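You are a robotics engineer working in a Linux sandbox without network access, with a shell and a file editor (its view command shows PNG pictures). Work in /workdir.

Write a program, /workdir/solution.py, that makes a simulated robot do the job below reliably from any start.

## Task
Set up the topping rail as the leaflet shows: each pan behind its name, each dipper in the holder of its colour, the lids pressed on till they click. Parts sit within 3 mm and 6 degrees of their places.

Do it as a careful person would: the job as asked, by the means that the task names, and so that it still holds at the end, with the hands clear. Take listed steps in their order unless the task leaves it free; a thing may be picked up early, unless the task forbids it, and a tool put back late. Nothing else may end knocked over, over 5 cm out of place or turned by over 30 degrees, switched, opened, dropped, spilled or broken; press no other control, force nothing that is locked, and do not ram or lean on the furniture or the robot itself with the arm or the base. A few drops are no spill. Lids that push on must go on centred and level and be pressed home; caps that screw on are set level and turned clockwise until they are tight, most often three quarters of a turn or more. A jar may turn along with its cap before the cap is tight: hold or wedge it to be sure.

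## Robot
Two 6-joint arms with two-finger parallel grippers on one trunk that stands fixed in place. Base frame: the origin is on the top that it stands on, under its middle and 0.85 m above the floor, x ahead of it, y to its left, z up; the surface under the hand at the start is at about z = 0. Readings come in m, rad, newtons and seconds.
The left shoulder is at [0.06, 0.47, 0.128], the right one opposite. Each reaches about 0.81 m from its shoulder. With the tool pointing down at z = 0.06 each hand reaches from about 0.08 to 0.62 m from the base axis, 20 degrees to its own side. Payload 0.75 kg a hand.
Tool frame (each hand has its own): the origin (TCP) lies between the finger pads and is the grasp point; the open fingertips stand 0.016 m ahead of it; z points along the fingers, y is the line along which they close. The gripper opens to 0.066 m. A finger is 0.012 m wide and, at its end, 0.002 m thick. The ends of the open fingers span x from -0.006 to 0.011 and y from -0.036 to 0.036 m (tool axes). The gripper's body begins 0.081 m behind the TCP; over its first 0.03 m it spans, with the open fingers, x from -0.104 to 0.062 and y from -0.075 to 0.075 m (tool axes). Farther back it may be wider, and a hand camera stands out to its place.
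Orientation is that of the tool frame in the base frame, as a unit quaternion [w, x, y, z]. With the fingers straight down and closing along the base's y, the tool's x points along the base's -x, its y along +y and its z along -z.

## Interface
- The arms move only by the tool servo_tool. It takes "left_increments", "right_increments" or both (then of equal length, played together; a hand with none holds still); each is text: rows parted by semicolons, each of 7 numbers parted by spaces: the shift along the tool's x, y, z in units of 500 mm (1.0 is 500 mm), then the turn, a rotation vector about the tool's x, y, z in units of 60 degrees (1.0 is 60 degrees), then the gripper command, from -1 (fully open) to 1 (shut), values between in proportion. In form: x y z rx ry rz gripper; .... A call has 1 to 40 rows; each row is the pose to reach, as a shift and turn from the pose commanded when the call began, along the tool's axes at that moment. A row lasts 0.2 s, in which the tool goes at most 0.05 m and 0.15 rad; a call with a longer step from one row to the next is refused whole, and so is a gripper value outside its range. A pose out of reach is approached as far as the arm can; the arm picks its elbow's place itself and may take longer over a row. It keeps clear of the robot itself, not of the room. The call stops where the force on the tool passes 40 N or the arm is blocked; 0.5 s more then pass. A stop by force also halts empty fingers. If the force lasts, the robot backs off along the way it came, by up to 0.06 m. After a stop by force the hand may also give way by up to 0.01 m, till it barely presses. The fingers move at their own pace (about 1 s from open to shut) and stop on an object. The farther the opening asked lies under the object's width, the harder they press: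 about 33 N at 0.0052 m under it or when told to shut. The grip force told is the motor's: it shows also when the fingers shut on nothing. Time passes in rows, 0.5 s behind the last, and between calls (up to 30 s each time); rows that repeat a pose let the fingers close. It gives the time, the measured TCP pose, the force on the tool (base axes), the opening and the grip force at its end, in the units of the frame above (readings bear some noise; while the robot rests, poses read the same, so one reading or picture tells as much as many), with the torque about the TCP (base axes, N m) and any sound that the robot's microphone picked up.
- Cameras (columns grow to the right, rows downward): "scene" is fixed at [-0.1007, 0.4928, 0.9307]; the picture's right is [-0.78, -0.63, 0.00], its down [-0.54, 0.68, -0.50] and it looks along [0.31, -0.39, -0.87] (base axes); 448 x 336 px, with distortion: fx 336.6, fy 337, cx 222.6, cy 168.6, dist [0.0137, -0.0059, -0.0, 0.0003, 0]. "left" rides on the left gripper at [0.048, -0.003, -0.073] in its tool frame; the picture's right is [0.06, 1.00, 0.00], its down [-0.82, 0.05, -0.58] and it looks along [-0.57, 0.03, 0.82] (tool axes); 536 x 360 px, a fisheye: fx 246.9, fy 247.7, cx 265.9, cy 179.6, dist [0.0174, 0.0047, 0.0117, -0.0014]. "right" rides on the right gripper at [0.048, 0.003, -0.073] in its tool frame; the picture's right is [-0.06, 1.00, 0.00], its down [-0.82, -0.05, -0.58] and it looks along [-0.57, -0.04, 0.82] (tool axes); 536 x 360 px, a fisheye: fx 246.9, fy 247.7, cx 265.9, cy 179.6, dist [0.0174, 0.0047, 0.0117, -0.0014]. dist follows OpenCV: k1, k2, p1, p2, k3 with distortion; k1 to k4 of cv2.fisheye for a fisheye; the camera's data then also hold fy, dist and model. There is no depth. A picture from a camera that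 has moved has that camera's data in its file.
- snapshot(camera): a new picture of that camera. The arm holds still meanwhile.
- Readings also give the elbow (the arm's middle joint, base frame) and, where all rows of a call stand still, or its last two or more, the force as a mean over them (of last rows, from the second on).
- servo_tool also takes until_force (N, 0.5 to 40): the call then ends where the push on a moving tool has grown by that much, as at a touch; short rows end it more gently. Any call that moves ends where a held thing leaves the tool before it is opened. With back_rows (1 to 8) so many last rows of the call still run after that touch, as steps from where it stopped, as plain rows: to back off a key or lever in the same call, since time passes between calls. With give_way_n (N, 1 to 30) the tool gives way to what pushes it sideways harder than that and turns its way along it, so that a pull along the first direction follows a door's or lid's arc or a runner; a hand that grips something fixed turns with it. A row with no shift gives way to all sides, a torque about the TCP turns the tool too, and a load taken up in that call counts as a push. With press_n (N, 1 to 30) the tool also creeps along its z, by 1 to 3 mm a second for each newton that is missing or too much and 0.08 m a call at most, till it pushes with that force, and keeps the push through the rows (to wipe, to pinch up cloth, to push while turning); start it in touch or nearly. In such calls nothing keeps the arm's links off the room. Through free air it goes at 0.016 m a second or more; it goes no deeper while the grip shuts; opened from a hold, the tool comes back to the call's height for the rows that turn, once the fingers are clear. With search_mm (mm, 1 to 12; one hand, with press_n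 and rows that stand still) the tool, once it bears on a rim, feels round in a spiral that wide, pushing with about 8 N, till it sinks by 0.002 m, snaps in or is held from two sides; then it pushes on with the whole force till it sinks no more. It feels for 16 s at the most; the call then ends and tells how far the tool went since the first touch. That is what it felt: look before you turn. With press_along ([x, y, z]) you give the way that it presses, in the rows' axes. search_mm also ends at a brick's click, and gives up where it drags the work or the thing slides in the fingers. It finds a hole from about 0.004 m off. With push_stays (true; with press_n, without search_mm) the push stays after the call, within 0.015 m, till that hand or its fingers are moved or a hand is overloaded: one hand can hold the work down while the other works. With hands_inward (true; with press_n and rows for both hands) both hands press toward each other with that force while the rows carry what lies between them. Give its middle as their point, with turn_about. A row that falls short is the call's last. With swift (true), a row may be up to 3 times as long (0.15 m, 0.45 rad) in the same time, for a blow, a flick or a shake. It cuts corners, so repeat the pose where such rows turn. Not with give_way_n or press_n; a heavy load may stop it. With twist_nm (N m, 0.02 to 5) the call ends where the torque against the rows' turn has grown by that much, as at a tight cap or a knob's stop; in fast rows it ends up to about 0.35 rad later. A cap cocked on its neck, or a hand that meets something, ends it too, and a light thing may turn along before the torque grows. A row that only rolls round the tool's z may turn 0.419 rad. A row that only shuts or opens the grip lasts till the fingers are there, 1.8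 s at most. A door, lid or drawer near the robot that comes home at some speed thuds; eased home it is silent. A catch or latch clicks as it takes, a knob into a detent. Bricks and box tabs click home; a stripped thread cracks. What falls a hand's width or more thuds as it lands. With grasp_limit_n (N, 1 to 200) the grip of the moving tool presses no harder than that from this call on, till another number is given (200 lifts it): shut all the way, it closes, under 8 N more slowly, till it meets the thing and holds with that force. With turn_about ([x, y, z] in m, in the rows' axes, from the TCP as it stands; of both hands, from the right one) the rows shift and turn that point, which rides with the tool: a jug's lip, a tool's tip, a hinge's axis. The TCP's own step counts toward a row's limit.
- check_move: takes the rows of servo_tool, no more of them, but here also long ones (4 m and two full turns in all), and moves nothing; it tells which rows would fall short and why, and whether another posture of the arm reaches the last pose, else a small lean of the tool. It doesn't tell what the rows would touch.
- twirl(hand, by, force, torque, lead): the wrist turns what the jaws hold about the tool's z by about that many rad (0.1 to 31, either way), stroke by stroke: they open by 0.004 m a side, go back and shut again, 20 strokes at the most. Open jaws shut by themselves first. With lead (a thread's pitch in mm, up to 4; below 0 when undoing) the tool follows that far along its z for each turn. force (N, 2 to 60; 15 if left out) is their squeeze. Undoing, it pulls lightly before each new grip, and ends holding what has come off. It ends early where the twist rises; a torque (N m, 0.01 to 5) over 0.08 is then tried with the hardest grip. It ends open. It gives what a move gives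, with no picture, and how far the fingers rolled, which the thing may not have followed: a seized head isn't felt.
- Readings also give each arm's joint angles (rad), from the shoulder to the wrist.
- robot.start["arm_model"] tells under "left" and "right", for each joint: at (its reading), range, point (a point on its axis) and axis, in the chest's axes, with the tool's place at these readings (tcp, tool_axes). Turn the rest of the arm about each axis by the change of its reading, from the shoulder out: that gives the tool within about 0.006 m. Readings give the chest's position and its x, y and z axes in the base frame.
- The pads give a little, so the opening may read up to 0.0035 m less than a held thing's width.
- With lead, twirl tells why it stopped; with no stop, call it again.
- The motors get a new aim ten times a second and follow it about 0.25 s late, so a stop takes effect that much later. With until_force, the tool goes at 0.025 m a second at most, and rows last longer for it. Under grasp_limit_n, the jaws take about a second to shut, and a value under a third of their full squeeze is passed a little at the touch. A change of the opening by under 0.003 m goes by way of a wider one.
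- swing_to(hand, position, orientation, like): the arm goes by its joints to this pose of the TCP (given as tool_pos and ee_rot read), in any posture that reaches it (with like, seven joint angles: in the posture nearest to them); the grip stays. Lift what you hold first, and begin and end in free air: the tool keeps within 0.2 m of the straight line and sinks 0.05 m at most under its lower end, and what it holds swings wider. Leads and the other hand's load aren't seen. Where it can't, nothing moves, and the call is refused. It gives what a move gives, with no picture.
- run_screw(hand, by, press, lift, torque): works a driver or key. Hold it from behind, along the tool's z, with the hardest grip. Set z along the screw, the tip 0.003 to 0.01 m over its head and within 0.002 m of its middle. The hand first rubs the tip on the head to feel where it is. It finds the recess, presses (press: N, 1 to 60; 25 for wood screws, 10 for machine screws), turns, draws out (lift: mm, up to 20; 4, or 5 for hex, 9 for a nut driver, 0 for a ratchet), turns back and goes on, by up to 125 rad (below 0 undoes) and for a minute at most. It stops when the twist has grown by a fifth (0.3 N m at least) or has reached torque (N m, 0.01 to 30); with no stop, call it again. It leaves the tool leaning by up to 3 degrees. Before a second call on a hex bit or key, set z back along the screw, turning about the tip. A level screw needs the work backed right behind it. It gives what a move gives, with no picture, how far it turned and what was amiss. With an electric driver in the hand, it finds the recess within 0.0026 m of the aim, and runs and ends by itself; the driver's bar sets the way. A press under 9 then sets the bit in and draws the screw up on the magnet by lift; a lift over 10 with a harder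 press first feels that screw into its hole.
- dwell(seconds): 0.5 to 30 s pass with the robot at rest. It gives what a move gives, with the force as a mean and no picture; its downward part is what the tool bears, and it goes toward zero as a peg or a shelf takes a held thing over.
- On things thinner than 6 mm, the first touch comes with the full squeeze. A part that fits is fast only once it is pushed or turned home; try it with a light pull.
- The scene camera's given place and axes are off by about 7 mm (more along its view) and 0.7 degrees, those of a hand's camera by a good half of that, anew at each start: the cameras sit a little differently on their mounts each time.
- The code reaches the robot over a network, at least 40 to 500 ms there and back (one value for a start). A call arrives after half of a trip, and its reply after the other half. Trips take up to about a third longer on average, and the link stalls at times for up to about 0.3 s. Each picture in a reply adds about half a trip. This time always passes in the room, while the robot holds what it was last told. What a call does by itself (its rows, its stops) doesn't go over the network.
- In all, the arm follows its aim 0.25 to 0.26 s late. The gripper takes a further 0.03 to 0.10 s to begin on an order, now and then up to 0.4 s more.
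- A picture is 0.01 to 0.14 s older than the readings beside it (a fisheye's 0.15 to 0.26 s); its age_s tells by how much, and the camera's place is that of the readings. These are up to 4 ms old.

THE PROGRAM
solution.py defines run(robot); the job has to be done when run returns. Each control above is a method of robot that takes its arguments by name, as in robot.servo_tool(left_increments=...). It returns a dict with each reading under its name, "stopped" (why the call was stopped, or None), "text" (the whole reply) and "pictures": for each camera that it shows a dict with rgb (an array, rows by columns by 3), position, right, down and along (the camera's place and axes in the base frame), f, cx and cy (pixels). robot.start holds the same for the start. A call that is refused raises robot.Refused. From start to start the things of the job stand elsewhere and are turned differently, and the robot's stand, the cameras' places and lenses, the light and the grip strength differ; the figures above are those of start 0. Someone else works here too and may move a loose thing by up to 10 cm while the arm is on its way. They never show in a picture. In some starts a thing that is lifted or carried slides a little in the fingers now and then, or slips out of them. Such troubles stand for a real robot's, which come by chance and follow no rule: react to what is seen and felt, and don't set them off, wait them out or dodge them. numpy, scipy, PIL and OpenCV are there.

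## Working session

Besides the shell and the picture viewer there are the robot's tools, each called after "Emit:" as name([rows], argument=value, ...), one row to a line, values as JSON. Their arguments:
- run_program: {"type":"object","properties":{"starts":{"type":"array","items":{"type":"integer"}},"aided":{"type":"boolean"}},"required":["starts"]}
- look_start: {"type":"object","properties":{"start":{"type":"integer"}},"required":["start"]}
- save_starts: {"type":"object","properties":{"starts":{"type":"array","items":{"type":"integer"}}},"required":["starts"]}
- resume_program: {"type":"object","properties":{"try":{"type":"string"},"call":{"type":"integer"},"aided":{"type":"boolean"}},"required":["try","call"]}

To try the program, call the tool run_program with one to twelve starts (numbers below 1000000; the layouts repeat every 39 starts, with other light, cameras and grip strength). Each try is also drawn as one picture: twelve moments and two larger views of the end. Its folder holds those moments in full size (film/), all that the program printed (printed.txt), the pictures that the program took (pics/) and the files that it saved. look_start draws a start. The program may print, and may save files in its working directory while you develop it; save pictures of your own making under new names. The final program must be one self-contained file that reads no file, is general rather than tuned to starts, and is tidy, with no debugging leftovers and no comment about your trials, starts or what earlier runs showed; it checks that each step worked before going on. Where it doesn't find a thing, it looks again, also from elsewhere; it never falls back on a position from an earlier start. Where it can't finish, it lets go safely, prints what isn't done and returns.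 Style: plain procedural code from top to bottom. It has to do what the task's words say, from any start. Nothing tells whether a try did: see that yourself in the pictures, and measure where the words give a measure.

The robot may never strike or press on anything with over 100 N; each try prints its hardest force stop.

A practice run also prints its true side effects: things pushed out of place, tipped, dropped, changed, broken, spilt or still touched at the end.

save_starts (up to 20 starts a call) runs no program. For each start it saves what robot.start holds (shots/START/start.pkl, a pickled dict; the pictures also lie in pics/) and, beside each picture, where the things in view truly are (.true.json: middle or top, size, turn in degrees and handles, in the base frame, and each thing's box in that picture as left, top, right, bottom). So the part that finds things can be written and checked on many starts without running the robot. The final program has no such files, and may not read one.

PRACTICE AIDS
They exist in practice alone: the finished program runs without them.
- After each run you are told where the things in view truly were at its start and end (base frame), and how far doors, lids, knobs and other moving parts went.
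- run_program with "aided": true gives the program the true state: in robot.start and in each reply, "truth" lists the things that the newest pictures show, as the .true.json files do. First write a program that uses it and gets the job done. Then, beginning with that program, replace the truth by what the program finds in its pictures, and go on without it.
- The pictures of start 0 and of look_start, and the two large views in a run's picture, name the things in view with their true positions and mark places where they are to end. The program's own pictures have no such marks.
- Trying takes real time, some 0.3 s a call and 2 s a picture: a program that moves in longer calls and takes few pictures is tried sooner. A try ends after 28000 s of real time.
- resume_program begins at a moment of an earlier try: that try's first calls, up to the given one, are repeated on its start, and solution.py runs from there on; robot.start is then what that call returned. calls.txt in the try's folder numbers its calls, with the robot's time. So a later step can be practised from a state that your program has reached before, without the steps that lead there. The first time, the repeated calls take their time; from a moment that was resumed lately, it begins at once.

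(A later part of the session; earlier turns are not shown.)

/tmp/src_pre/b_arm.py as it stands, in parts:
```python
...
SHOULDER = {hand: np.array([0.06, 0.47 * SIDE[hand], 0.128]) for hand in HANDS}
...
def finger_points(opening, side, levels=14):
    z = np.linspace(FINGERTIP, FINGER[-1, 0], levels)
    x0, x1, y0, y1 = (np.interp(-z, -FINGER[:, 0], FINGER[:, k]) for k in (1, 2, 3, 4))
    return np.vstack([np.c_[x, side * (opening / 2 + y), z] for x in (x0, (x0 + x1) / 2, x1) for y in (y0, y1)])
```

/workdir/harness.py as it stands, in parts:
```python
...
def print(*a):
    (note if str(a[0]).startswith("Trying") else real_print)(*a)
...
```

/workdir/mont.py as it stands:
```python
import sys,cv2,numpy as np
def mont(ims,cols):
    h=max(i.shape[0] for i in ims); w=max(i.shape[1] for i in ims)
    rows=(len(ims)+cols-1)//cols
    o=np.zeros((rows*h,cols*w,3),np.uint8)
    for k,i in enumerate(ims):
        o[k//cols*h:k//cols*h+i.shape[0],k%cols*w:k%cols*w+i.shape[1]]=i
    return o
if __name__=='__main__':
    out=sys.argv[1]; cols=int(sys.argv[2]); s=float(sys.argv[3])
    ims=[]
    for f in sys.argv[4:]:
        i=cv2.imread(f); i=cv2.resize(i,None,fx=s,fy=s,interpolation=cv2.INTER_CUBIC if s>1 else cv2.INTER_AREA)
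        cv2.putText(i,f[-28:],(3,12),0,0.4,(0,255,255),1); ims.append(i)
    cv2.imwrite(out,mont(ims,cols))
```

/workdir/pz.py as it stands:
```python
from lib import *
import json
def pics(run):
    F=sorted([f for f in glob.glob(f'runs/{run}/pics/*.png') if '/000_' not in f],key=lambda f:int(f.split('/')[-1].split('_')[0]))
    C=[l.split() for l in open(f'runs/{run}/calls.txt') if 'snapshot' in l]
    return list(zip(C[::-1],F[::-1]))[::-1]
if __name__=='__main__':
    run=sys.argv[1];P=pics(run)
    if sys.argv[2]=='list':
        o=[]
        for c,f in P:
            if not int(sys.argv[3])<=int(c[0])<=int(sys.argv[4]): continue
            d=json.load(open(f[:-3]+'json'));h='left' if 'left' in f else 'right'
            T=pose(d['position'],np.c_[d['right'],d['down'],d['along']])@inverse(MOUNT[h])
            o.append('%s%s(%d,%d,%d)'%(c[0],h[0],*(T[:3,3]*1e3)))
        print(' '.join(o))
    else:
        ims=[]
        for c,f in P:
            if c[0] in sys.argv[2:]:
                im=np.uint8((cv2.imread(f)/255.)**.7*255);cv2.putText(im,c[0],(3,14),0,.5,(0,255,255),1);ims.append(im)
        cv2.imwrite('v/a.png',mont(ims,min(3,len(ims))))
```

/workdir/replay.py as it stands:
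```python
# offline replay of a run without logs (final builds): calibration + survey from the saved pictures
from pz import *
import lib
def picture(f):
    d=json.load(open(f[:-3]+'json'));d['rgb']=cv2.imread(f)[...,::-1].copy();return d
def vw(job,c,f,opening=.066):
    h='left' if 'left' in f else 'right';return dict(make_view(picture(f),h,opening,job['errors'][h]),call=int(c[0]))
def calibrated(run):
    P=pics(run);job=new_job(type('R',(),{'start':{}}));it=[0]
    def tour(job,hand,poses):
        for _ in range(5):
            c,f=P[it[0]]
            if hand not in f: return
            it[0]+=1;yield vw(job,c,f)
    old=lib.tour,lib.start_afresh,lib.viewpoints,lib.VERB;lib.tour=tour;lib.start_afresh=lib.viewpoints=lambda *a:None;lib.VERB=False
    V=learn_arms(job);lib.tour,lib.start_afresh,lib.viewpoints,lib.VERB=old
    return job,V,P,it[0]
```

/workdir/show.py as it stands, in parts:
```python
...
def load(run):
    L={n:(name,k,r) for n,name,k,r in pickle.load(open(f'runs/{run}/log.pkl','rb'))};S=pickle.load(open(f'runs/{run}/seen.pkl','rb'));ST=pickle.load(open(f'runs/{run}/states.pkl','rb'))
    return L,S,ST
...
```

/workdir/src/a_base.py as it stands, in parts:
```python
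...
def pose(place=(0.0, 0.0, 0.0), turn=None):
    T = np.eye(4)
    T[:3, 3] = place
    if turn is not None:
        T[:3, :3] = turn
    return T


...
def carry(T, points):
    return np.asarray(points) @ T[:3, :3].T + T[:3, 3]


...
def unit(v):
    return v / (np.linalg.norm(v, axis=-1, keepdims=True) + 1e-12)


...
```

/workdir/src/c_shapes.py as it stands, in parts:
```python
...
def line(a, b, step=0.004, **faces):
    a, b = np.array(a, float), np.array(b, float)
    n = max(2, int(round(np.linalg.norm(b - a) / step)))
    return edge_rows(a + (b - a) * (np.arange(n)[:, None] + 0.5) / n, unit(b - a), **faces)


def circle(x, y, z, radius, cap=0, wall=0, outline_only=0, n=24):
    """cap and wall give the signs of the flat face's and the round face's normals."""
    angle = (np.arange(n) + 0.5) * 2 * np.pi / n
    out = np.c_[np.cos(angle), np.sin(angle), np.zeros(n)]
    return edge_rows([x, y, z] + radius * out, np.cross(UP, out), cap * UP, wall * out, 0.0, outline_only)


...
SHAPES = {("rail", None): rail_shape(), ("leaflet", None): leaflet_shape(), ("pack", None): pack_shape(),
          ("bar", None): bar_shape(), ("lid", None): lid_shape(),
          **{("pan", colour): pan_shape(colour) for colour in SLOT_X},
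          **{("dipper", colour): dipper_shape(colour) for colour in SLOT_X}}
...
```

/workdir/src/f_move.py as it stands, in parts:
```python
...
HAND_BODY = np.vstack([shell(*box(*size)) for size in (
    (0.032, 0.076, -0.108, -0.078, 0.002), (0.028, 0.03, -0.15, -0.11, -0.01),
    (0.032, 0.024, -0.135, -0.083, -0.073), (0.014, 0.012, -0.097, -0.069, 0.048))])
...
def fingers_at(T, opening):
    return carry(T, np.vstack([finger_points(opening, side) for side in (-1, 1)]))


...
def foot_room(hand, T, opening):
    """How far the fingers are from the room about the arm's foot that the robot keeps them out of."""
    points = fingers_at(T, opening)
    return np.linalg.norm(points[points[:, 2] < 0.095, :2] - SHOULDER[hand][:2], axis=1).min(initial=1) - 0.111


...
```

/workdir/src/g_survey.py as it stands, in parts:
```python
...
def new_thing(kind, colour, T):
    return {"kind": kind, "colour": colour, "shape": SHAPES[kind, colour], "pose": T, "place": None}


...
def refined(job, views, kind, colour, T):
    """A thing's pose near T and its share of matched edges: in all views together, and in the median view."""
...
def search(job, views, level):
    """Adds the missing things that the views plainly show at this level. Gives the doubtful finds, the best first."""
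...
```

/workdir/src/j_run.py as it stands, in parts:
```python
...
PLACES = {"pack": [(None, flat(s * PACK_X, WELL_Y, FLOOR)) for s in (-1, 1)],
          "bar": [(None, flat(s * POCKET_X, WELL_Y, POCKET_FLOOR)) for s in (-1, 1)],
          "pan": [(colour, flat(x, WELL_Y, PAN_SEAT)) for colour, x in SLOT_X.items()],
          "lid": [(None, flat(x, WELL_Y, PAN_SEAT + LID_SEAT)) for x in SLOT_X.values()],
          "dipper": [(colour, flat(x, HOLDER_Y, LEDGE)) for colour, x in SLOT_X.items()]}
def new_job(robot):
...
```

Emit:
resume_program(try="028_start223", call=296, aided=true)

```text
start 223: the program ran to its end; ended at 813 s after 538 calls; force stops 0; side effects: none; picture: runs/031_start223/film.png
truly, at the start (base frame, m): topping rail middle [0.266, -0.049, 0.043], turned -21.0 degrees; tapioca pan middle [0.399, 0.196, 0.033], turned -82.0 degrees; dipper middle [0.219, -0.312, 0.064], turned -87.0 degrees; mango jelly pan middle [0.231, 0.32, 0.033], turned -86.0 degrees; dipper middle [0.281, -0.308, 0.064], turned -87.0 degrees; red bean pan middle [0.387, 0.325, 0.033], turned -83.0 degrees; dipper middle [0.157, -0.316, 0.064], turned -87.0 degrees; ice pack middle [0.266, 0.225, 0.017], turned -176.0 degrees; support bar middle [0.211, -0.37, 0.013], turned -87.0 degrees; ice pack middle [0.036, 0.2, 0.011], turned 122.0 degrees; support bar middle [0.066, -0.345, 0.007], turned -95.0 degrees; pan lid middle [0.368, -0.356, 0.02], turned -87.0 degrees; pan lid middle [0.376, -0.478, 0.02], turned -87.0 degrees; pan lid middle [0.237, -0.48, 0.02], turned 41.0 degrees; left topping tray middle [0.313, 0.258, 0.005], turned -84.0 degrees; topping rail leaflet middle [0.605, -0.058, 0.133], turned -93.0 degrees
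truly, at the end (base frame, m): topping rail middle [0.266, -0.049, 0.043], turned -21.0 degrees; tapioca pan middle [0.399, 0.196, 0.033], turned -82.0 degrees; dipper middle [0.219, -0.312, 0.064], turned -87.0 degrees; mango jelly pan middle [0.231, 0.32, 0.033], turned -86.0 degrees; dipper middle [0.281, -0.308, 0.064], turned -87.0 degrees; red bean pan middle [0.387, 0.325, 0.033], turned -83.0 degrees; dipper middle [0.157, -0.316, 0.064], turned -87.0 degrees; ice pack middle [0.217, -0.002, 0.017], turned -21.0 degrees; support bar middle [0.234, -0.007, 0.078], turned -20.0 degrees; ice pack middle [0.337, -0.045, 0.017], turned -20.0 degrees; support bar middle [0.066, -0.345, 0.007], turned -95.0 degrees; pan lid middle [0.368, -0.356, 0.02], turned -87.0 degrees; pan lid middle [0.376, -0.478, 0.02], turned -87.0 degrees; pan lid middle [0.237, -0.48, 0.02], turned 41.0 degrees; water pitcher lid middle [0.566, 0.488, 0.288], turned -111.0 degrees; right topping tray middle [0.284, -0.411, 0.005], turned -87.0 degrees
536
right hand would fall short: row 11, 12, 13, 14, 15, 16, 17, 18, 19, 20, 21, 22, 23, 24, 25, 26, 27, 28, 29, 30, 31, 32, 33, 34, 35, 36, 37, 38, 39 (row 11: the arm would meet the robot's body; short by 0.004 m and 0.0 rad; no clear posture reaches the last pose from here)
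```

```bash
cd /workdir && export OMP_NUM_THREADS=1 OPENBLAS_NUM_THREADS=1 && cat > y8.py <<'E'
from lib import *
import re
O=pickle.load(open('runs/031_start223/reach.pkl','rb'))
R=[];D=[]
for tag,T,op,shifts,motor,tx in O:
    m=re.search(r'short: rows? ([\d, ]+)\(row (\d+): ([^;]*); short by ([\d.]+) m',tx)
    if m and (int(m[2])<6 or 'body' not in m[3]): continue
    k=int(m[2])-5 if m else len(shifts)-1
    edge=shifts[k]+(float(m[4]) if m else 0)
    u=unit((T[:3,3]-SHOULDER['right'])*[1,1,0])
    D.append((pose(motor[k][:3,3]+(edge-shifts[k])*u-SHOULDER['right']*[1,1,0],motor[k][:3,:3]),op,bool(m),tag is None))
    if tag:
        name,bank,c=tag
        R.append((-edge*1e3,name[2][1]*1e3,np.degrees(name[3]),np.degrees(name[4]),np.degrees(bank),c,foot_room('right',T,.025)*1e3,m[4] if m else ''))
R.sort(key=lambda r:-r[0])
for r in R[:45]: print(np.round(r[:7],1),*r[7:])
pickle.dump(D,open('D.pkl','wb'));print(len(D),sum(d[2] for d in D))
E
python y8.py
```

```text
[ -4.2  50.  -90.   36.   33.    0.   12.1] 0.003
[ -5.2 -24.   90.    0.  -33.    3.1   0.9] 0.004
[ -5.5 -50.   90.  -24.  -33.    1.9   6. ] 0.003
[ -5.5 -40.   90.  -12.  -33.    2.4   3.7] 0.003
[ -5.5 -24.   90.  -12.  -33.    2.8   0.7] 0.003
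[ -5.5  50.   90.  -36.  -33.    0.6  12.1] 0.003
[ -5.5  50.  -90.   36.   26.    0.2  11.3] 0.003
[ -6.5 -50.   90.  -36.  -33.    2.2   5.3] 0.004
[ -6.5 -50.  -90.   24.   33.    2.3   6.2] 0.004
[ -6.5 -50.  -90.   36.   33.    1.6   5.6] 0.004
[ -6.5 -40.   90.  -36.  -33.    2.8   3.2] 0.004
[ -6.5 -40.   90.  -24.  -33.    2.2   3.4] 0.004
[ -6.5 -40.  -90.   24.   33.    2.5   3.4] 0.004
[ -6.5 -40.  -90.   36.   33.    2.2   3.2] 0.004
[ -6.7 -24.  -90.   24.   33.    3.    0.6] 0.003
[ -6.7  50.  -90.   24.   33.    0.2  11.2] 0.003
[ -7.7 -24.   90.  -24.  -33.    2.9   0.6] 0.004
[ -7.7  50.   90.  -36.  -26.    0.4  11.3] 0.004
[ -7.7  50.   90.  -24.  -33.    0.2  11.2] 0.004
[ -7.7  50.  -90.   24.   26.    0.4  10.5] 0.004
[ -7.7  50.  -90.   36.   20.    0.3  10.8] 0.004
[ -8.  -50.  -90.   24.   26.    3.5   2. ] 0.003
[ -8.  -40.   90.  -12.  -26.    3.    1.4] 0.003
[ -8.   50.   90.  -36.  -20.    0.4  10.8] 0.003
[ -9.  -24.   90.  -36.  -33.    3.4   0.5] 0.004
[ -9.  -24.   90.    0.  -26.    3.2   0.6] 0.004
[ -9.  -24.  -90.   36.   33.    2.9   0.5] 0.004
[ -9.   50.   90.  -24.  -26.    0.4  10.5] 0.004
[ -9.   50.  -90.   12.   33.    0.4  10.3] 0.004
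[ -9.2 -50.   90.  -24.  -26.    3.    1.6] 0.003
[ -9.2  40.  -90.   36.   33.    1.    8.1] 0.003
[ -9.2  50.   90.  -12.  -33.    0.4  10.3] 0.003
[ -9.2  50.  -90.    0.   33.    0.6   9.5] 0.003
[-10.2 -40.  -90.   24.   26.    3.2   1.1] 0.004
[-10.2  40.   90.  -36.  -33.    1.5   8.1] 0.004
[-10.2  50.   90.  -12.  -26.    0.6   9.8] 0.004
[-10.2  50.   90.    0.  -33.    0.6   9.5] 0.004
[-10.2  50.   90.   12.  -33.    0.8   8.9] 0.004
[-10.2  50.   90.   36.  -33.    1.3   6.8] 0.004
[-10.2  50.  -90.  -12.   33.    1.1   8.7] 0.004
[-10.2  50.  -90.   12.   26.    0.6   9.6] 0.004
[-10.5 -50.  -90.   36.   26.    2.7   1.4] 0.003
[-10.5   0.   90.   12.  -33.    3.1  -0.1] 0.003
[-10.5  40.  -90.   36.   26.    1.2   7.4] 0.003
[-10.5  50.   90.  -24.  -20.    0.5  10.2] 0.003
507 464
```

```bash
cd /workdir && export OMP_NUM_THREADS=1 OPENBLAS_NUM_THREADS=1 && cat > y9.py <<'E'
from lib import *
import matplotlib; matplotlib.use('Agg')
E
python -c "import matplotlib" ; cat > y9.py <<'E'
from lib import *
D=pickle.load(open('D.pkl','rb'))
im=np.full((900,1400,3),255,np.uint8)
# top view of innermost finger points (z<0.1) and r-z view
for T,op,b,rnd in D:
    if not b: continue
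    f=fingers_at(T,op);f=f[f[:,2]<0.11]
    if not len(f): continue
    r=np.linalg.norm(f[:,:2],axis=1);p=f[r.argmin()]
    col=cv2.applyColorMap(np.uint8([[np.clip(p[2]/0.11*255,0,255)]]),cv2.COLORMAP_JET)[0,0].tolist()
    cv2.circle(im,(int(400+p[0]*2500),int(550-p[1]*2500)),3,col,-1)
    allp=np.vstack([fingers_at(T,op),carry(T,HAND_BODY)]);rr=np.linalg.norm(allp[:,:2],axis=1)
    for a,z in zip(rr,allp[:,2]):
        if a<.16: im[np.clip(int(850-z*3500),0,899),np.clip(int(800+a*3500),0,1399)]=0
for r in (.1,.12,.14): cv2.circle(im,(400,550),int(r*2500),(0,0,0),1)
for r in np.arange(0,.17,.02): cv2.line(im,(int(800+r*3500),850),(int(800+r*3500),860),(0,0,255),1)
for z in np.arange(0,.23,.02): cv2.line(im,(790,int(850-z*3500)),(800,int(850-z*3500)),(0,0,255),1)
cv2.imwrite('v/a.png',im)
E
python y9.py
```

```text
Traceback (most recent call last):
  File "<string>", line 1, in <module>
    import matplotlib
ModuleNotFoundError: No module named 'matplotlib'
```

View /workdir/v/a.png

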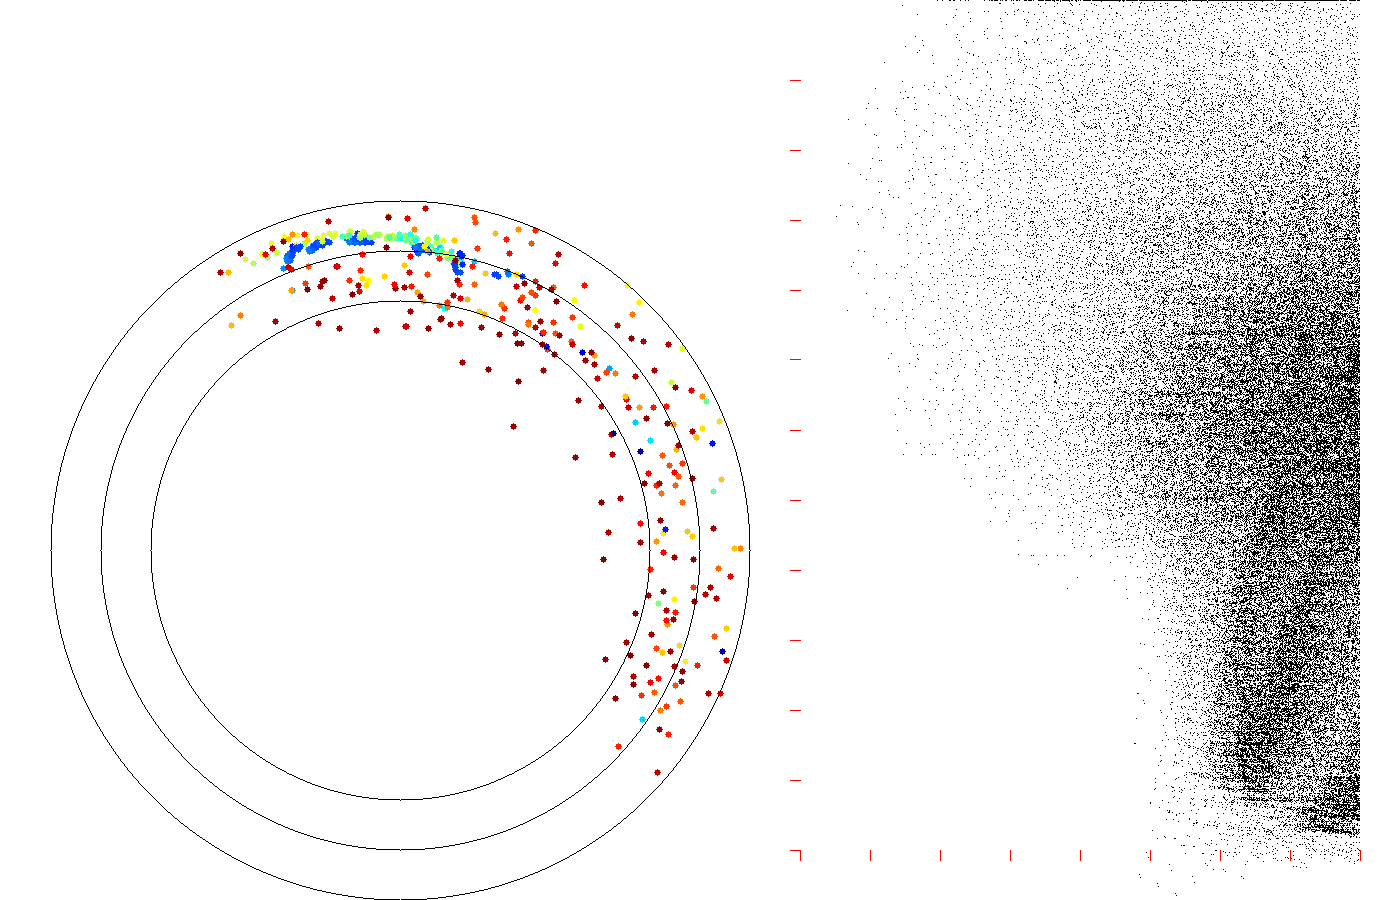

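```bash
cd /workdir && export OMP_NUM_THREADS=1 OPENBLAS_NUM_THREADS=1 && cat > y10.py <<'E'
from lib import *
from scipy.optimize import least_squares
D=pickle.load(open('D.pkl','rb'))
Ts=np.array([d[0] for d in D]);ops=np.array([d[1] for d in D]);B=np.array([d[2] for d in D]);rnd=np.array([d[3] for d in D])
def cyl(P,c,r,h):
    q=np.stack([np.linalg.norm(P[...,:2]-c,axis=-1)-r,P[...,2]-h],-1);return np.linalg.norm(np.maximum(q,0),axis=-1)+np.minimum(q.max(-1),0)
def W(P): return np.einsum('nij,kj->nki',Ts[:,:3,:3],P)+Ts[:,None,:3,3]
HB=W(HAND_BODY)
def parts(p):
    F=W(np.vstack([finger_points(p[5],s) for s in(-1,1)]))
    return cyl(F,p[:2],p[2],p[3]).min(1)-p[4],cyl(HB,p[:2],p[2],p[3]).min(1)-p[6]
def res(p):
    d=np.minimum(*parts(p));return np.where(B,d,np.minimum(d,0))*1e3
for op in (.024,.066):
    r=least_squares(res,[-.01,0,.1,.08,.005,op,.005],loss='soft_l1',f_scale=1,x_scale=.01);e=res(r.x)
    print(r.x*1e3,np.percentile(np.abs(e[B]),[50,75,90,99]),np.sort(e)[:5],np.corrcoef(e[B&rnd],ops[B&rnd])[0,1])
a,b=parts(r.x);print((a<b)[B].mean(),np.percentile(e[B&(a<b)],[5,25,50,75,95]),np.percentile(e[B&(a>b)],[5,25,50,75,95]))
p=r.x;FP=np.vstack([finger_points(p[5],s) for s in(-1,1)]+[HAND_BODY]);dd=cyl(W(FP),p[:2],p[2],p[3]);k=dd.argmin(1);Wp=W(FP)[np.arange(len(D)),k]
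for i in np.argsort(e)[np.r_[:12,-25:0]]: print(np.round(e[i],1),FP[k[i]]*1e3,Wp[i]*1e3,np.round(np.degrees(np.arctan2(Wp[i,1],Wp[i,0]))))
E
python y10.py
```

```text
[-13.04 -15.2  194.33 163.96 -73.53  67.22 -75.21] [ 1.75  3.95  6.68 16.69] [-13.95 -10.96 -10.72  -8.24  -7.59] -0.020087067607143422
[-12.27 -14.52 137.51 106.43 -16.7   65.89 -19.34] [ 1.83  4.07  6.57 17.22] [-12.28  -9.29  -9.05  -8.27  -8.18] -0.02277501444987352
0.9310344827586207 [-5.46 -1.95  0.05  1.61  6.98] [-9.16 -3.26  0.05  3.53 11.2 ]
-12.3 [-105.   24.  -83.] [52.86 55.07 74.8 ] 46.0
-9.3 [-105.  -24.  -83.] [20.04 76.72 77.79] 75.0
-9.0 [-105.  -24.  -83.] [ 78.16 -50.32  78.04] -33.0
-8.3 [ 29.   -58.94 -54.  ] [18.19 93.82 77.69] 79.0
-8.2 [  8.5  -33.24  16.  ] [17.62 94.07 30.46] 79.0
-8.2 [ 62.  12. -69.] [96.41  2.55 77.98] 2.0
-7.8 [ 29.   -58.94 -54.  ] [18.08 94.3  77.72] 79.0
-7.7 [ 29.   -58.94 -61.  ] [10.58 96.26 80.37] 84.0
-7.7 [ 27.65  58.34 -47.  ] [18.41 94.36 76.32] 79.0
-7.7 [-28.   -58.94 -54.  ] [24.23 92.58 74.79] 75.0
-7.4 [-3.5  34.94 16.  ] [19.41 94.33 33.06] 78.0
-7.4 [ 29.   -40.05 -61.  ] [100.1    0.88  81.92] 1.0
7.0 [ 29.   -39.86 -54.  ] [83.62 70.01 89.67] 40.0
7.0 [-26.8  -58.34 -47.  ] [101.12  44.55  77.03] 24.0
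7.1 [ 29.    58.94 -54.  ] [96.54 52.7  90.41] 29.0
7.2 [ 29.   -58.94 -61.  ] [85.09 68.62 90.54] 39.0
7.5 [-30.  76. -78.] [86.54 63.9  95.99] 36.0
7.6 [  2.  76. -78.] [99.54 43.07 88.33] 23.0
8.2 [  0.08  55.54 -33.  ] [108.54  30.65  62.01] 16.0
8.2 [-28.    58.94 -61.  ] [92.69 60.49 92.36] 33.0
8.3 [-28.    58.94 -54.  ] [77.89 77.9  79.43] 45.0
8.4 [ -5.91 -37.79   9.  ] [-47.79 109.69  94.95] 114.0
8.6 [ 62.  12. -83.] [80.56 71.88 82.7 ] 42.0
8.7 [ 21.35 -55.54 -33.  ] [100.5   49.21  68.67] 26.0
8.9 [-30.   60.8 -78. ] [86.26 68.14 98.26] 38.0
8.9 [-105.  -24.  -83.] [-0.13 89.13 96.26] 90.0
9.3 [-28.    58.94 -54.  ] [86.14 70.66 82.94] 39.0
9.4 [  8.5  -33.24  16.  ] [45.77 51.29 99.08] 48.0
10.8 [-28.   -39.86 -54.  ] [ 77.66  79.43 100.57] 46.0
14.3 [-105.  -24.  -83.] [-26.36  70.91 101.41] 110.0
15.3 [-28.    39.86 -54.  ] [ 98.61  64.13 105.04] 33.0
16.2 [-3.5  34.94 16.  ] [123.93 -29.25 105.91] -13.0
19.0 [-105.   24.  -83.] [ 37.46  28.17 106.06] 37.0
20.2 [-3.5  34.94 16.  ] [ 39.22  73.14 109.95] 62.0
20.3 [ 8.5  34.94 16.  ] [  4.93 101.23 110.  ] 87.0
20.8 [-26.8   39.44 -47.  ] [102.66  61.93 110.47] 31.0
21.5 [  8.5  -33.24  16.  ] [ 23.49  84.46 111.23] 74.0
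```

```bash
cd /workdir && export OMP_NUM_THREADS=1 OPENBLAS_NUM_THREADS=1 && cat > y11.py <<'E'
from lib import *
from scipy.optimize import least_squares
D=pickle.load(open('D.pkl','rb'))
Ts=np.array([d[0] for d in D]);B=np.array([d[2] for d in D]);rnd=np.array([d[3] for d in D])
def W(P): return np.einsum('nij,kj->nki',Ts[:,:3,:3],P)+Ts[:,None,:3,3]
FP=np.vstack([finger_points(.066,s) for s in(-1,1)]+[HAND_BODY[HAND_BODY[:,2]>-.11]]);P=W(FP)
im=np.full((800,1000,3),255,np.uint8)
for lo,hi,col in ((0.05,0.076,(0,0,255)),(0.025,0.05,(0,160,0)),(0,.025,(255,0,0))):
    Q=P[(P[...,2]>lo)&(P[...,2]<hi)]
    for q in Q:
        if np.hypot(*q[:2])<.135: cv2.circle(im,(int(380+q[0]*4200),int(590-q[1]*4200)),1,col,-1)
for r in (.1,.11,.12): cv2.circle(im,(380,590),int(r*4200),(0,0,0),1)
cv2.imwrite('v/a.png',im)
E
python y11.py
```

```text
(no output)
```

View /workdir/v/a.png

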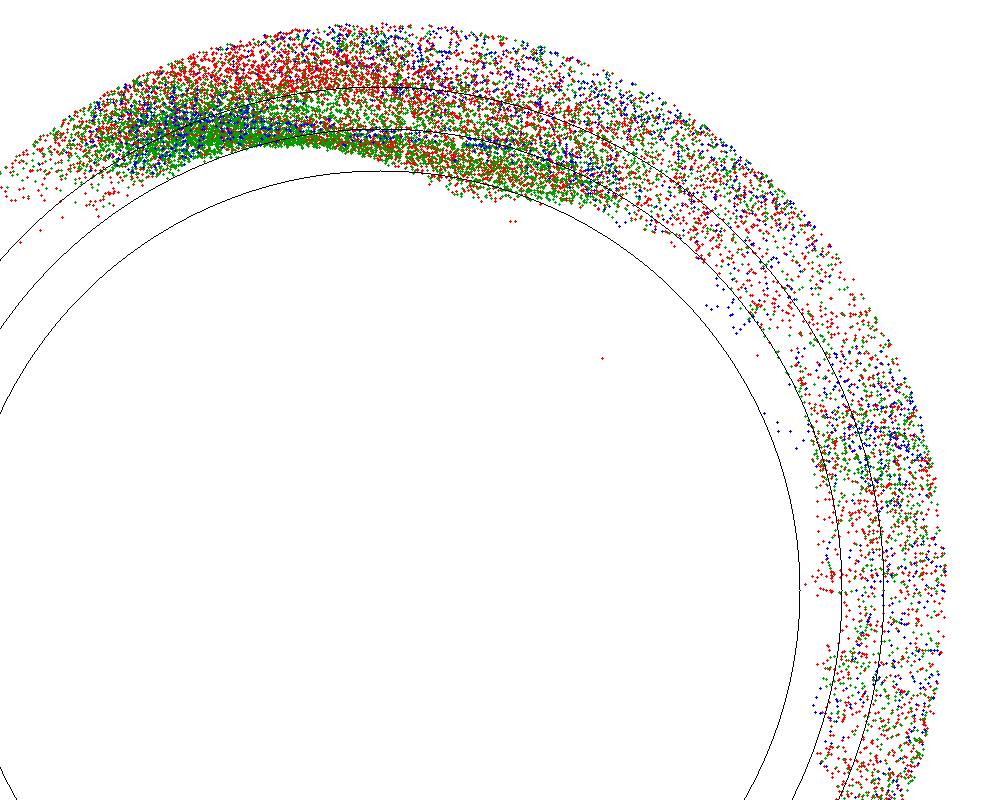

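```bash
cd /workdir && export OMP_NUM_THREADS=1 OPENBLAS_NUM_THREADS=1; cat > y12.py <<'E'
from replay import *
job=new_job(type('R',(),{'start':{}}));job.update(pickle.load(open('j223.pkl','rb')))
for t in job["things"]: t["shape"] = SHAPES[t["kind"], t["colour"]]
job['in_vain']=[job['things'][-1]]*2
job['things']=[t for t in job['things'] if t['kind'] not in('bar','pack')]+[new_thing('bar',None,job['rail']['pose']@PLACES['bar'][0][1])]+[new_thing('pack',None,job['rail']['pose']@p[1]) for p in PLACES['pack']]
job['disturbed']=True
P=pics('028_start223');V=[vw(job,c,f,.024 if 'right' in f else .06) for c,f in P if 354<=int(c[0])<=437]
for last in (404,424,437):
    W=[v for v in V if v['call']<=last];print('upto',last)
    n=len(job['things']);d=search(job,W,.003);del job['things'][n:]
    for k,c,T in d[:3]:
        closer=[v for v in V if 408<=v['call']<=413] if last==404 else [v for v in V if v['call']>=429]
        T2,s,m=refined(job,W+closer,k,c,T);print('  closer',T2[:3,3]*1e3,s,m,refined(job,closer,k,c,T2)[1:])
E
python y12.py; grep -h "found bar\|closer" runs/02[0-7]_*/notes.txt | awk '{print}' | grep "closer\|\[ *[56][0-9][0-9]\." | cut -c1-120 | head -50
```

```text
upto 404
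  cand bar None [  66.33 -343.91    4.11] 85 0.85 0.85 0.83 39.1
  cand bar None [-32.72 492.04   2.88] 20 0.77 0.65 0.00 16.1
  cand bar None [ 501.66 -203.97   -3.07] 176 0.72 0.65 0.59 -6.5
  cand bar None [ 618.81 -574.75    2.55] 1 0.72 0.77 0.00 70.0
  cand bar None [96.93 54.44  3.96] 103 0.65 0.42 0.36 21.5
  cand bar None [134.92 392.64  -0.25] 138 0.65 0.41 0.39 41.0
  cand bar None [ 91.96 368.4    3.97] 88 0.64 0.48 0.48 36.2
  cand bar None [ 651.18 -584.3     4.86] 175 0.64 0.70 0.00 70.0
  cand bar None [ 85.51 -19.71   3.75] 122 0.63 0.44 0.35 13.3
  closer [ 624.09 -583.77   -2.01] 0.6375273883858101 0.6345065388184342 (np.float64(0.6027663999775983), np.float64(0.5822910764544215))
  closer [-34.2  493.47   1.5 ] 0.6469205301854254 0.0 (0.0, np.float64(0.0))
  closer [ 649.59 -583.92    5.88] 0.6815676070720152 0.6372865902002066 (np.float64(0.6957111512691422), np.float64(0.6398868563672615))
upto 424
  cand bar None [  66.33 -343.91    4.11] 85 0.85 0.85 0.83 39.1
  cand bar None [ 650.8  -636.31    3.82] -180 0.75 0.71 0.73 70.0
  cand bar None [ 608.88 -642.62   -0.33] 179 0.75 0.73 0.72 70.0
  cand bar None [ 501.66 -203.97   -3.07] 176 0.72 0.65 0.59 -6.5
  cand bar None [ 564.45 -705.9     5.4 ] 176 0.70 0.56 0.57 70.0
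  cand bar None [ 609.71 -611.88    5.06] 167 0.68 0.63 0.59 70.0
  cand bar None [96.3  53.82  1.46] 103 0.65 0.40 0.35 21.9
  cand bar None [ 675.54 -696.51    4.71] 0 0.64 0.59 0.47 70.0
  cand bar None [ 651.46 -666.39    3.69] -180 0.63 0.73 0.57 70.0
  closer [ 650.84 -637.92    3.18] 0.6800904940429725 0.7313164422436893 (np.float64(0.5715022808097395), np.float64(0.5815483236218695))
  closer [ 610.47 -642.65   -2.05] 0.6650065616639077 0.7010468304917343 (np.float64(0.6342402895349197), np.float64(0.6835558213425021))
  closer [ 651.1  -666.82    3.99] 0.6534688194787089 0.5970475970904888 (np.float64(0.5766832923586986), np.float64(0.5266385168943901))
upto 437
  cand bar None [  66.33 -343.91    4.11] 85 0.85 0.85 0.83 39.1
  cand bar None [ 497.63 -203.47    1.37] 178 0.71 0.59 0.53 -2.2
  cand bar None [ 610.46 -642.41   -1.21] 180 0.70 0.66 0.70 70.0
  cand bar None [ 651.2  -616.51    2.22] -180 0.70 0.71 0.74 70.0
  cand bar None [ 675.46 -697.99    5.34] -1 0.68 0.63 0.65 70.0
  cand bar None [ 559.89 -701.79   10.24] -180 0.67 0.55 0.57 70.0
  cand bar None [ 610.07 -607.3    -1.52] 1 0.65 0.63 0.67 70.0
  cand bar None [96.3  53.82  1.46] 103 0.65 0.40 0.35 21.9
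  cand bar None [ 85.51 -19.71   3.75] 122 0.63 0.44 0.35 13.3
  closer [ 650.7  -616.63    4.48] 0.6792896605370957 0.68499127877509 (np.float64(0.6378358812767975), np.float64(0.6361859965975707))
  closer [ 608.92 -641.77   -0.38] 0.5958927867144685 0.7293331927819956 (np.float64(0.6226789987070881), np.float64(0.6702472580219015))
  closer [ 608.73 -606.93   -1.46] 0.5998869443300928 0.6908028997804717 (np.float64(0.6349668719576578), np.float64(0.6834127267631278))
found bar None [ 575.9 -356.5    2.4] 134 tilt 0.3 1.64
found bar None [ 567.5 -235.4   -3.9] 5 tilt 3.3 1.49
found bar None [ 538.9 -244.     0.3] 6 tilt 0.6 1.75
closer pan black [470.  188.    6.2] 0.87 4 0.88
closer bar None [137.4 -35.1   1.2] 0.83 4 0.83
closer lid None [ 452.2 -394.5    6.8] 0.88 4 0.89
closer bar None [ 467.6 -217.4    3.1] 0.77 4 0.78
closer bar None [512.7 -45.4   0.8] 0.75 4 0.77
found bar None [512.7 -45.4   0.8] -2 tilt 0.2 0.75
closer bar None [452.3 -72.3   1. ] 0.75 4 0.76
closer bar None [452.  -71.9   2.3] 0.69 4 0.71
closer bar None [115.1 312.9  -5.2] 0.55 4 0.57
closer bar None [ 613.  -575.9    7.6] 0.58 4 0.59
closer bar None [ 654.9 -616.1    7.3] 0.57 4 0.61
closer bar None [ 299.1 -131.6   16.7] 0.59 4 0.52
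closer bar None [286.1   2.8  13.8] 0.56 4 0.44
closer bar None [350.8   8.7  14. ] 0.53 4 0.55
closer bar None [ 365.5 -123.2   11.5] 0.51 4 0.47
closer bar None [284.1   3.   19.5] 0.61 4 0.66
closer bar None [452.  -72.4   1.6] 0.73 4 0.73
closer bar None [ 612.7 -639.1   -1.7] 0.55 4 0.67
closer bar None [ 569.8 -698.6   -1.5] 0.68 4 0.67
closer bar None [ 633.3 -615.5   -4.5] 0.54 2 0.67
closer bar None [287.8   4.5  19.1] 0.66 4 0.70
closer bar None [ 364.6 -123.    13.6] 0.56 4 0.59
closer bar None [287.8   0.8  24.3] 0.59 4 0.58
closer bar None [ 609.3 -624.5    6.9] 0.63 4 0.69
closer bar None [ 636.6 -613.1    1. ] 0.65 4 0.57
closer bar None [287.    4.5  17.7] 0.63 4 0.54
closer bar None [ 365.  -122.8   13.1] 0.60 4 0.50
closer bar None [290.9 -29.6  22.4] 0.59 4 0.41
closer bar None [452.5 -72.    1.6] 0.70 4 0.73
closer bar None [ 63.9 359.5  -6.3] 0.50 4 0.53
closer bar None [ 619.9 -591.9   -1.7] 0.65 4 0.59
closer bar None [ 664.7 -594.4   -3. ] 0.56 4 0.55
closer bar None [ 298.7 -130.6   15.6] 0.56 4 0.50
closer bar None [288.    2.2  13.8] 0.41 4 0.71
closer bar None [352.5   2.2  14.9] 0.56 4 0.55
closer bar None [ 361.6 -120.5   16.4] 0.51 4 0.49
closer bar None [286.4   5.1  29.1] 0.58 4 0.69
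closer bar None [ 339.6 -198.2   74.5] 0.65 4 0.59
closer bar None [452.6 -72.1   0.7] 0.73 4 0.79
closer bar None [ 649.1 -621.4    2.9] 0.64 4 0.71
closer bar None [ 604.2 -645.8   -2.8] 0.68 3 0.65
closer bar None [ 65.7 360.4  -7.9] 0.49 4 0.48
closer bar None [287.6   5.4  18.2] 0.61 4 0.43
closer bar None [350.7  10.   26.7] 0.56 4 0.51
closer bar None [286.7   5.   32.4] 0.57 4 0.41
closer bar None [ 647.8 -627.8   10.2] 0.60 4 0.63
closer bar None [ 610.9 -626.5    0.1] 0.63 4 0.66
```

```bash
cd /workdir && export OMP_NUM_THREADS=1 OPENBLAS_NUM_THREADS=1 && cp -r src src_v7 && cat src/a_base.py && cat > y13.py <<'E'
from lib import *
from scipy.optimize import least_squares
D=pickle.load(open('D.pkl','rb'))
Ts=np.array([d[0] for d in D]);B=np.array([d[2] for d in D]);rnd=np.array([d[3] for d in D])
FP=np.vstack([finger_points(.066,s) for s in(-1,1)]+[HAND_BODY]);P=np.einsum('nij,kj->nki',Ts[:,:3,:3],FP)+Ts[:,None,:3,3]
def f(p): return np.maximum(np.linalg.norm(P[...,:2]-[p[0],0],axis=2)-p[1],P[...,2]-p[2]).min(1)*1e3
r=least_squares(lambda p:np.where(B,f(p),np.minimum(f(p),0)),[-.005,.11,.085],loss='soft_l1',x_scale=.01);print(r.x*1e3)
for p in (r.x,[-.004,.11,.09],[0,.11,.09]):
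    e=f(p);print(np.percentile(e[B&rnd],[1,10,50,90,99]),np.percentile(e[B&~rnd],[1,10,50,90,99]),e[~B].min())
E
python y13.py
```

```text
"""Sets up the topping rail: ice packs, support bars, pans, lids and dippers, in the leaflet's order.

The arms are first calibrated on pictures of the rail, and the hand cameras survey the counter. Each part is then
located from close by, gripped, measured in the hand, lined up against the rail in the same picture, set in and
inspected. What is moved, slips or sits badly is looked for and done again.
"""
from itertools import product

import cv2
import numpy as np
from scipy.optimize import linear_sum_assignment
from scipy.spatial.transform import Rotation

HANDS = ("left", "right")
SIDE, OTHER = {"left": 1.0, "right": -1.0}, {"left": "right", "right": "left"}
UP = np.array([0.0, 0.0, 1.0])


# ---------------------------------------------------------------- poses (4 x 4 matrices)

def pose(place=(0.0, 0.0, 0.0), turn=None):
    T = np.eye(4)
    T[:3, 3] = place
    if turn is not None:
        T[:3, :3] = turn
    return T


def spin(axis, angle):
    """Rotation matrix about axis 0, 1 or 2."""
    c, s = np.cos(angle), np.sin(angle)
    i, j = (axis + 1) % 3, (axis + 2) % 3
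    R = np.eye(3)
    R[i, i], R[i, j], R[j, i], R[j, j] = c, -s, s, c
    return R


def flat(x, y, z, yaw=0.0):
    return pose((x, y, z), spin(2, yaw))


def inverse(T):
    return pose(-T[:3, :3].T @ T[:3, 3], T[:3, :3].T)


def carry(T, points):
    return np.asarray(points) @ T[:3, :3].T + T[:3, 3]


def nudged(T, step):
    """T shifted by step[:3] and turned about its own origin by step[3:], in the outer axes."""
    return pose(T[:3, 3] + step[:3], Rotation.from_rotvec(step[3:]).as_matrix() @ T[:3, :3])


def gap(A, B):
    """The step that takes B to A."""
    return np.r_[A[:3, 3] - B[:3, 3], Rotation.from_matrix(A[:3, :3] @ B[:3, :3].T).as_rotvec()]


def raised(T, height):
    return pose(T[:3, 3] + height * UP, T[:3, :3])


def yaw_of(T):
    return np.arctan2(T[1, 0] - T[0, 1], T[0, 0] + T[1, 1])


def tilt_of(T):
    return np.arccos(np.clip(T[2, 2], -1, 1))


def unit(v):
    return v / (np.linalg.norm(v, axis=-1, keepdims=True) + 1e-12)


def pointing(yaw, lean=0.0, bank=0.0):
    """Tool axes: fingers down, the camera facing along yaw, the fingers leaning that way by lean."""
    return spin(2, yaw) @ np.diag([-1.0, 1.0, -1.0]) @ spin(1, -lean) @ spin(0, bank)
[ -1.58 107.89  89.49]
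[-12.28  -7.07   0.74   6.32  20.04] [-10.61  -7.62  -0.99   3.78   6.99] -4.597028794547625
[-13.8   -8.21  -0.19   6.28  19.95] [-12.11  -9.08  -3.11   0.83   3.95] -5.475300259617913
[-14.53  -9.45  -1.82   4.32  17.09] [-13.09  -9.98  -2.94   2.31   5.5 ] -7.500438790111183
```

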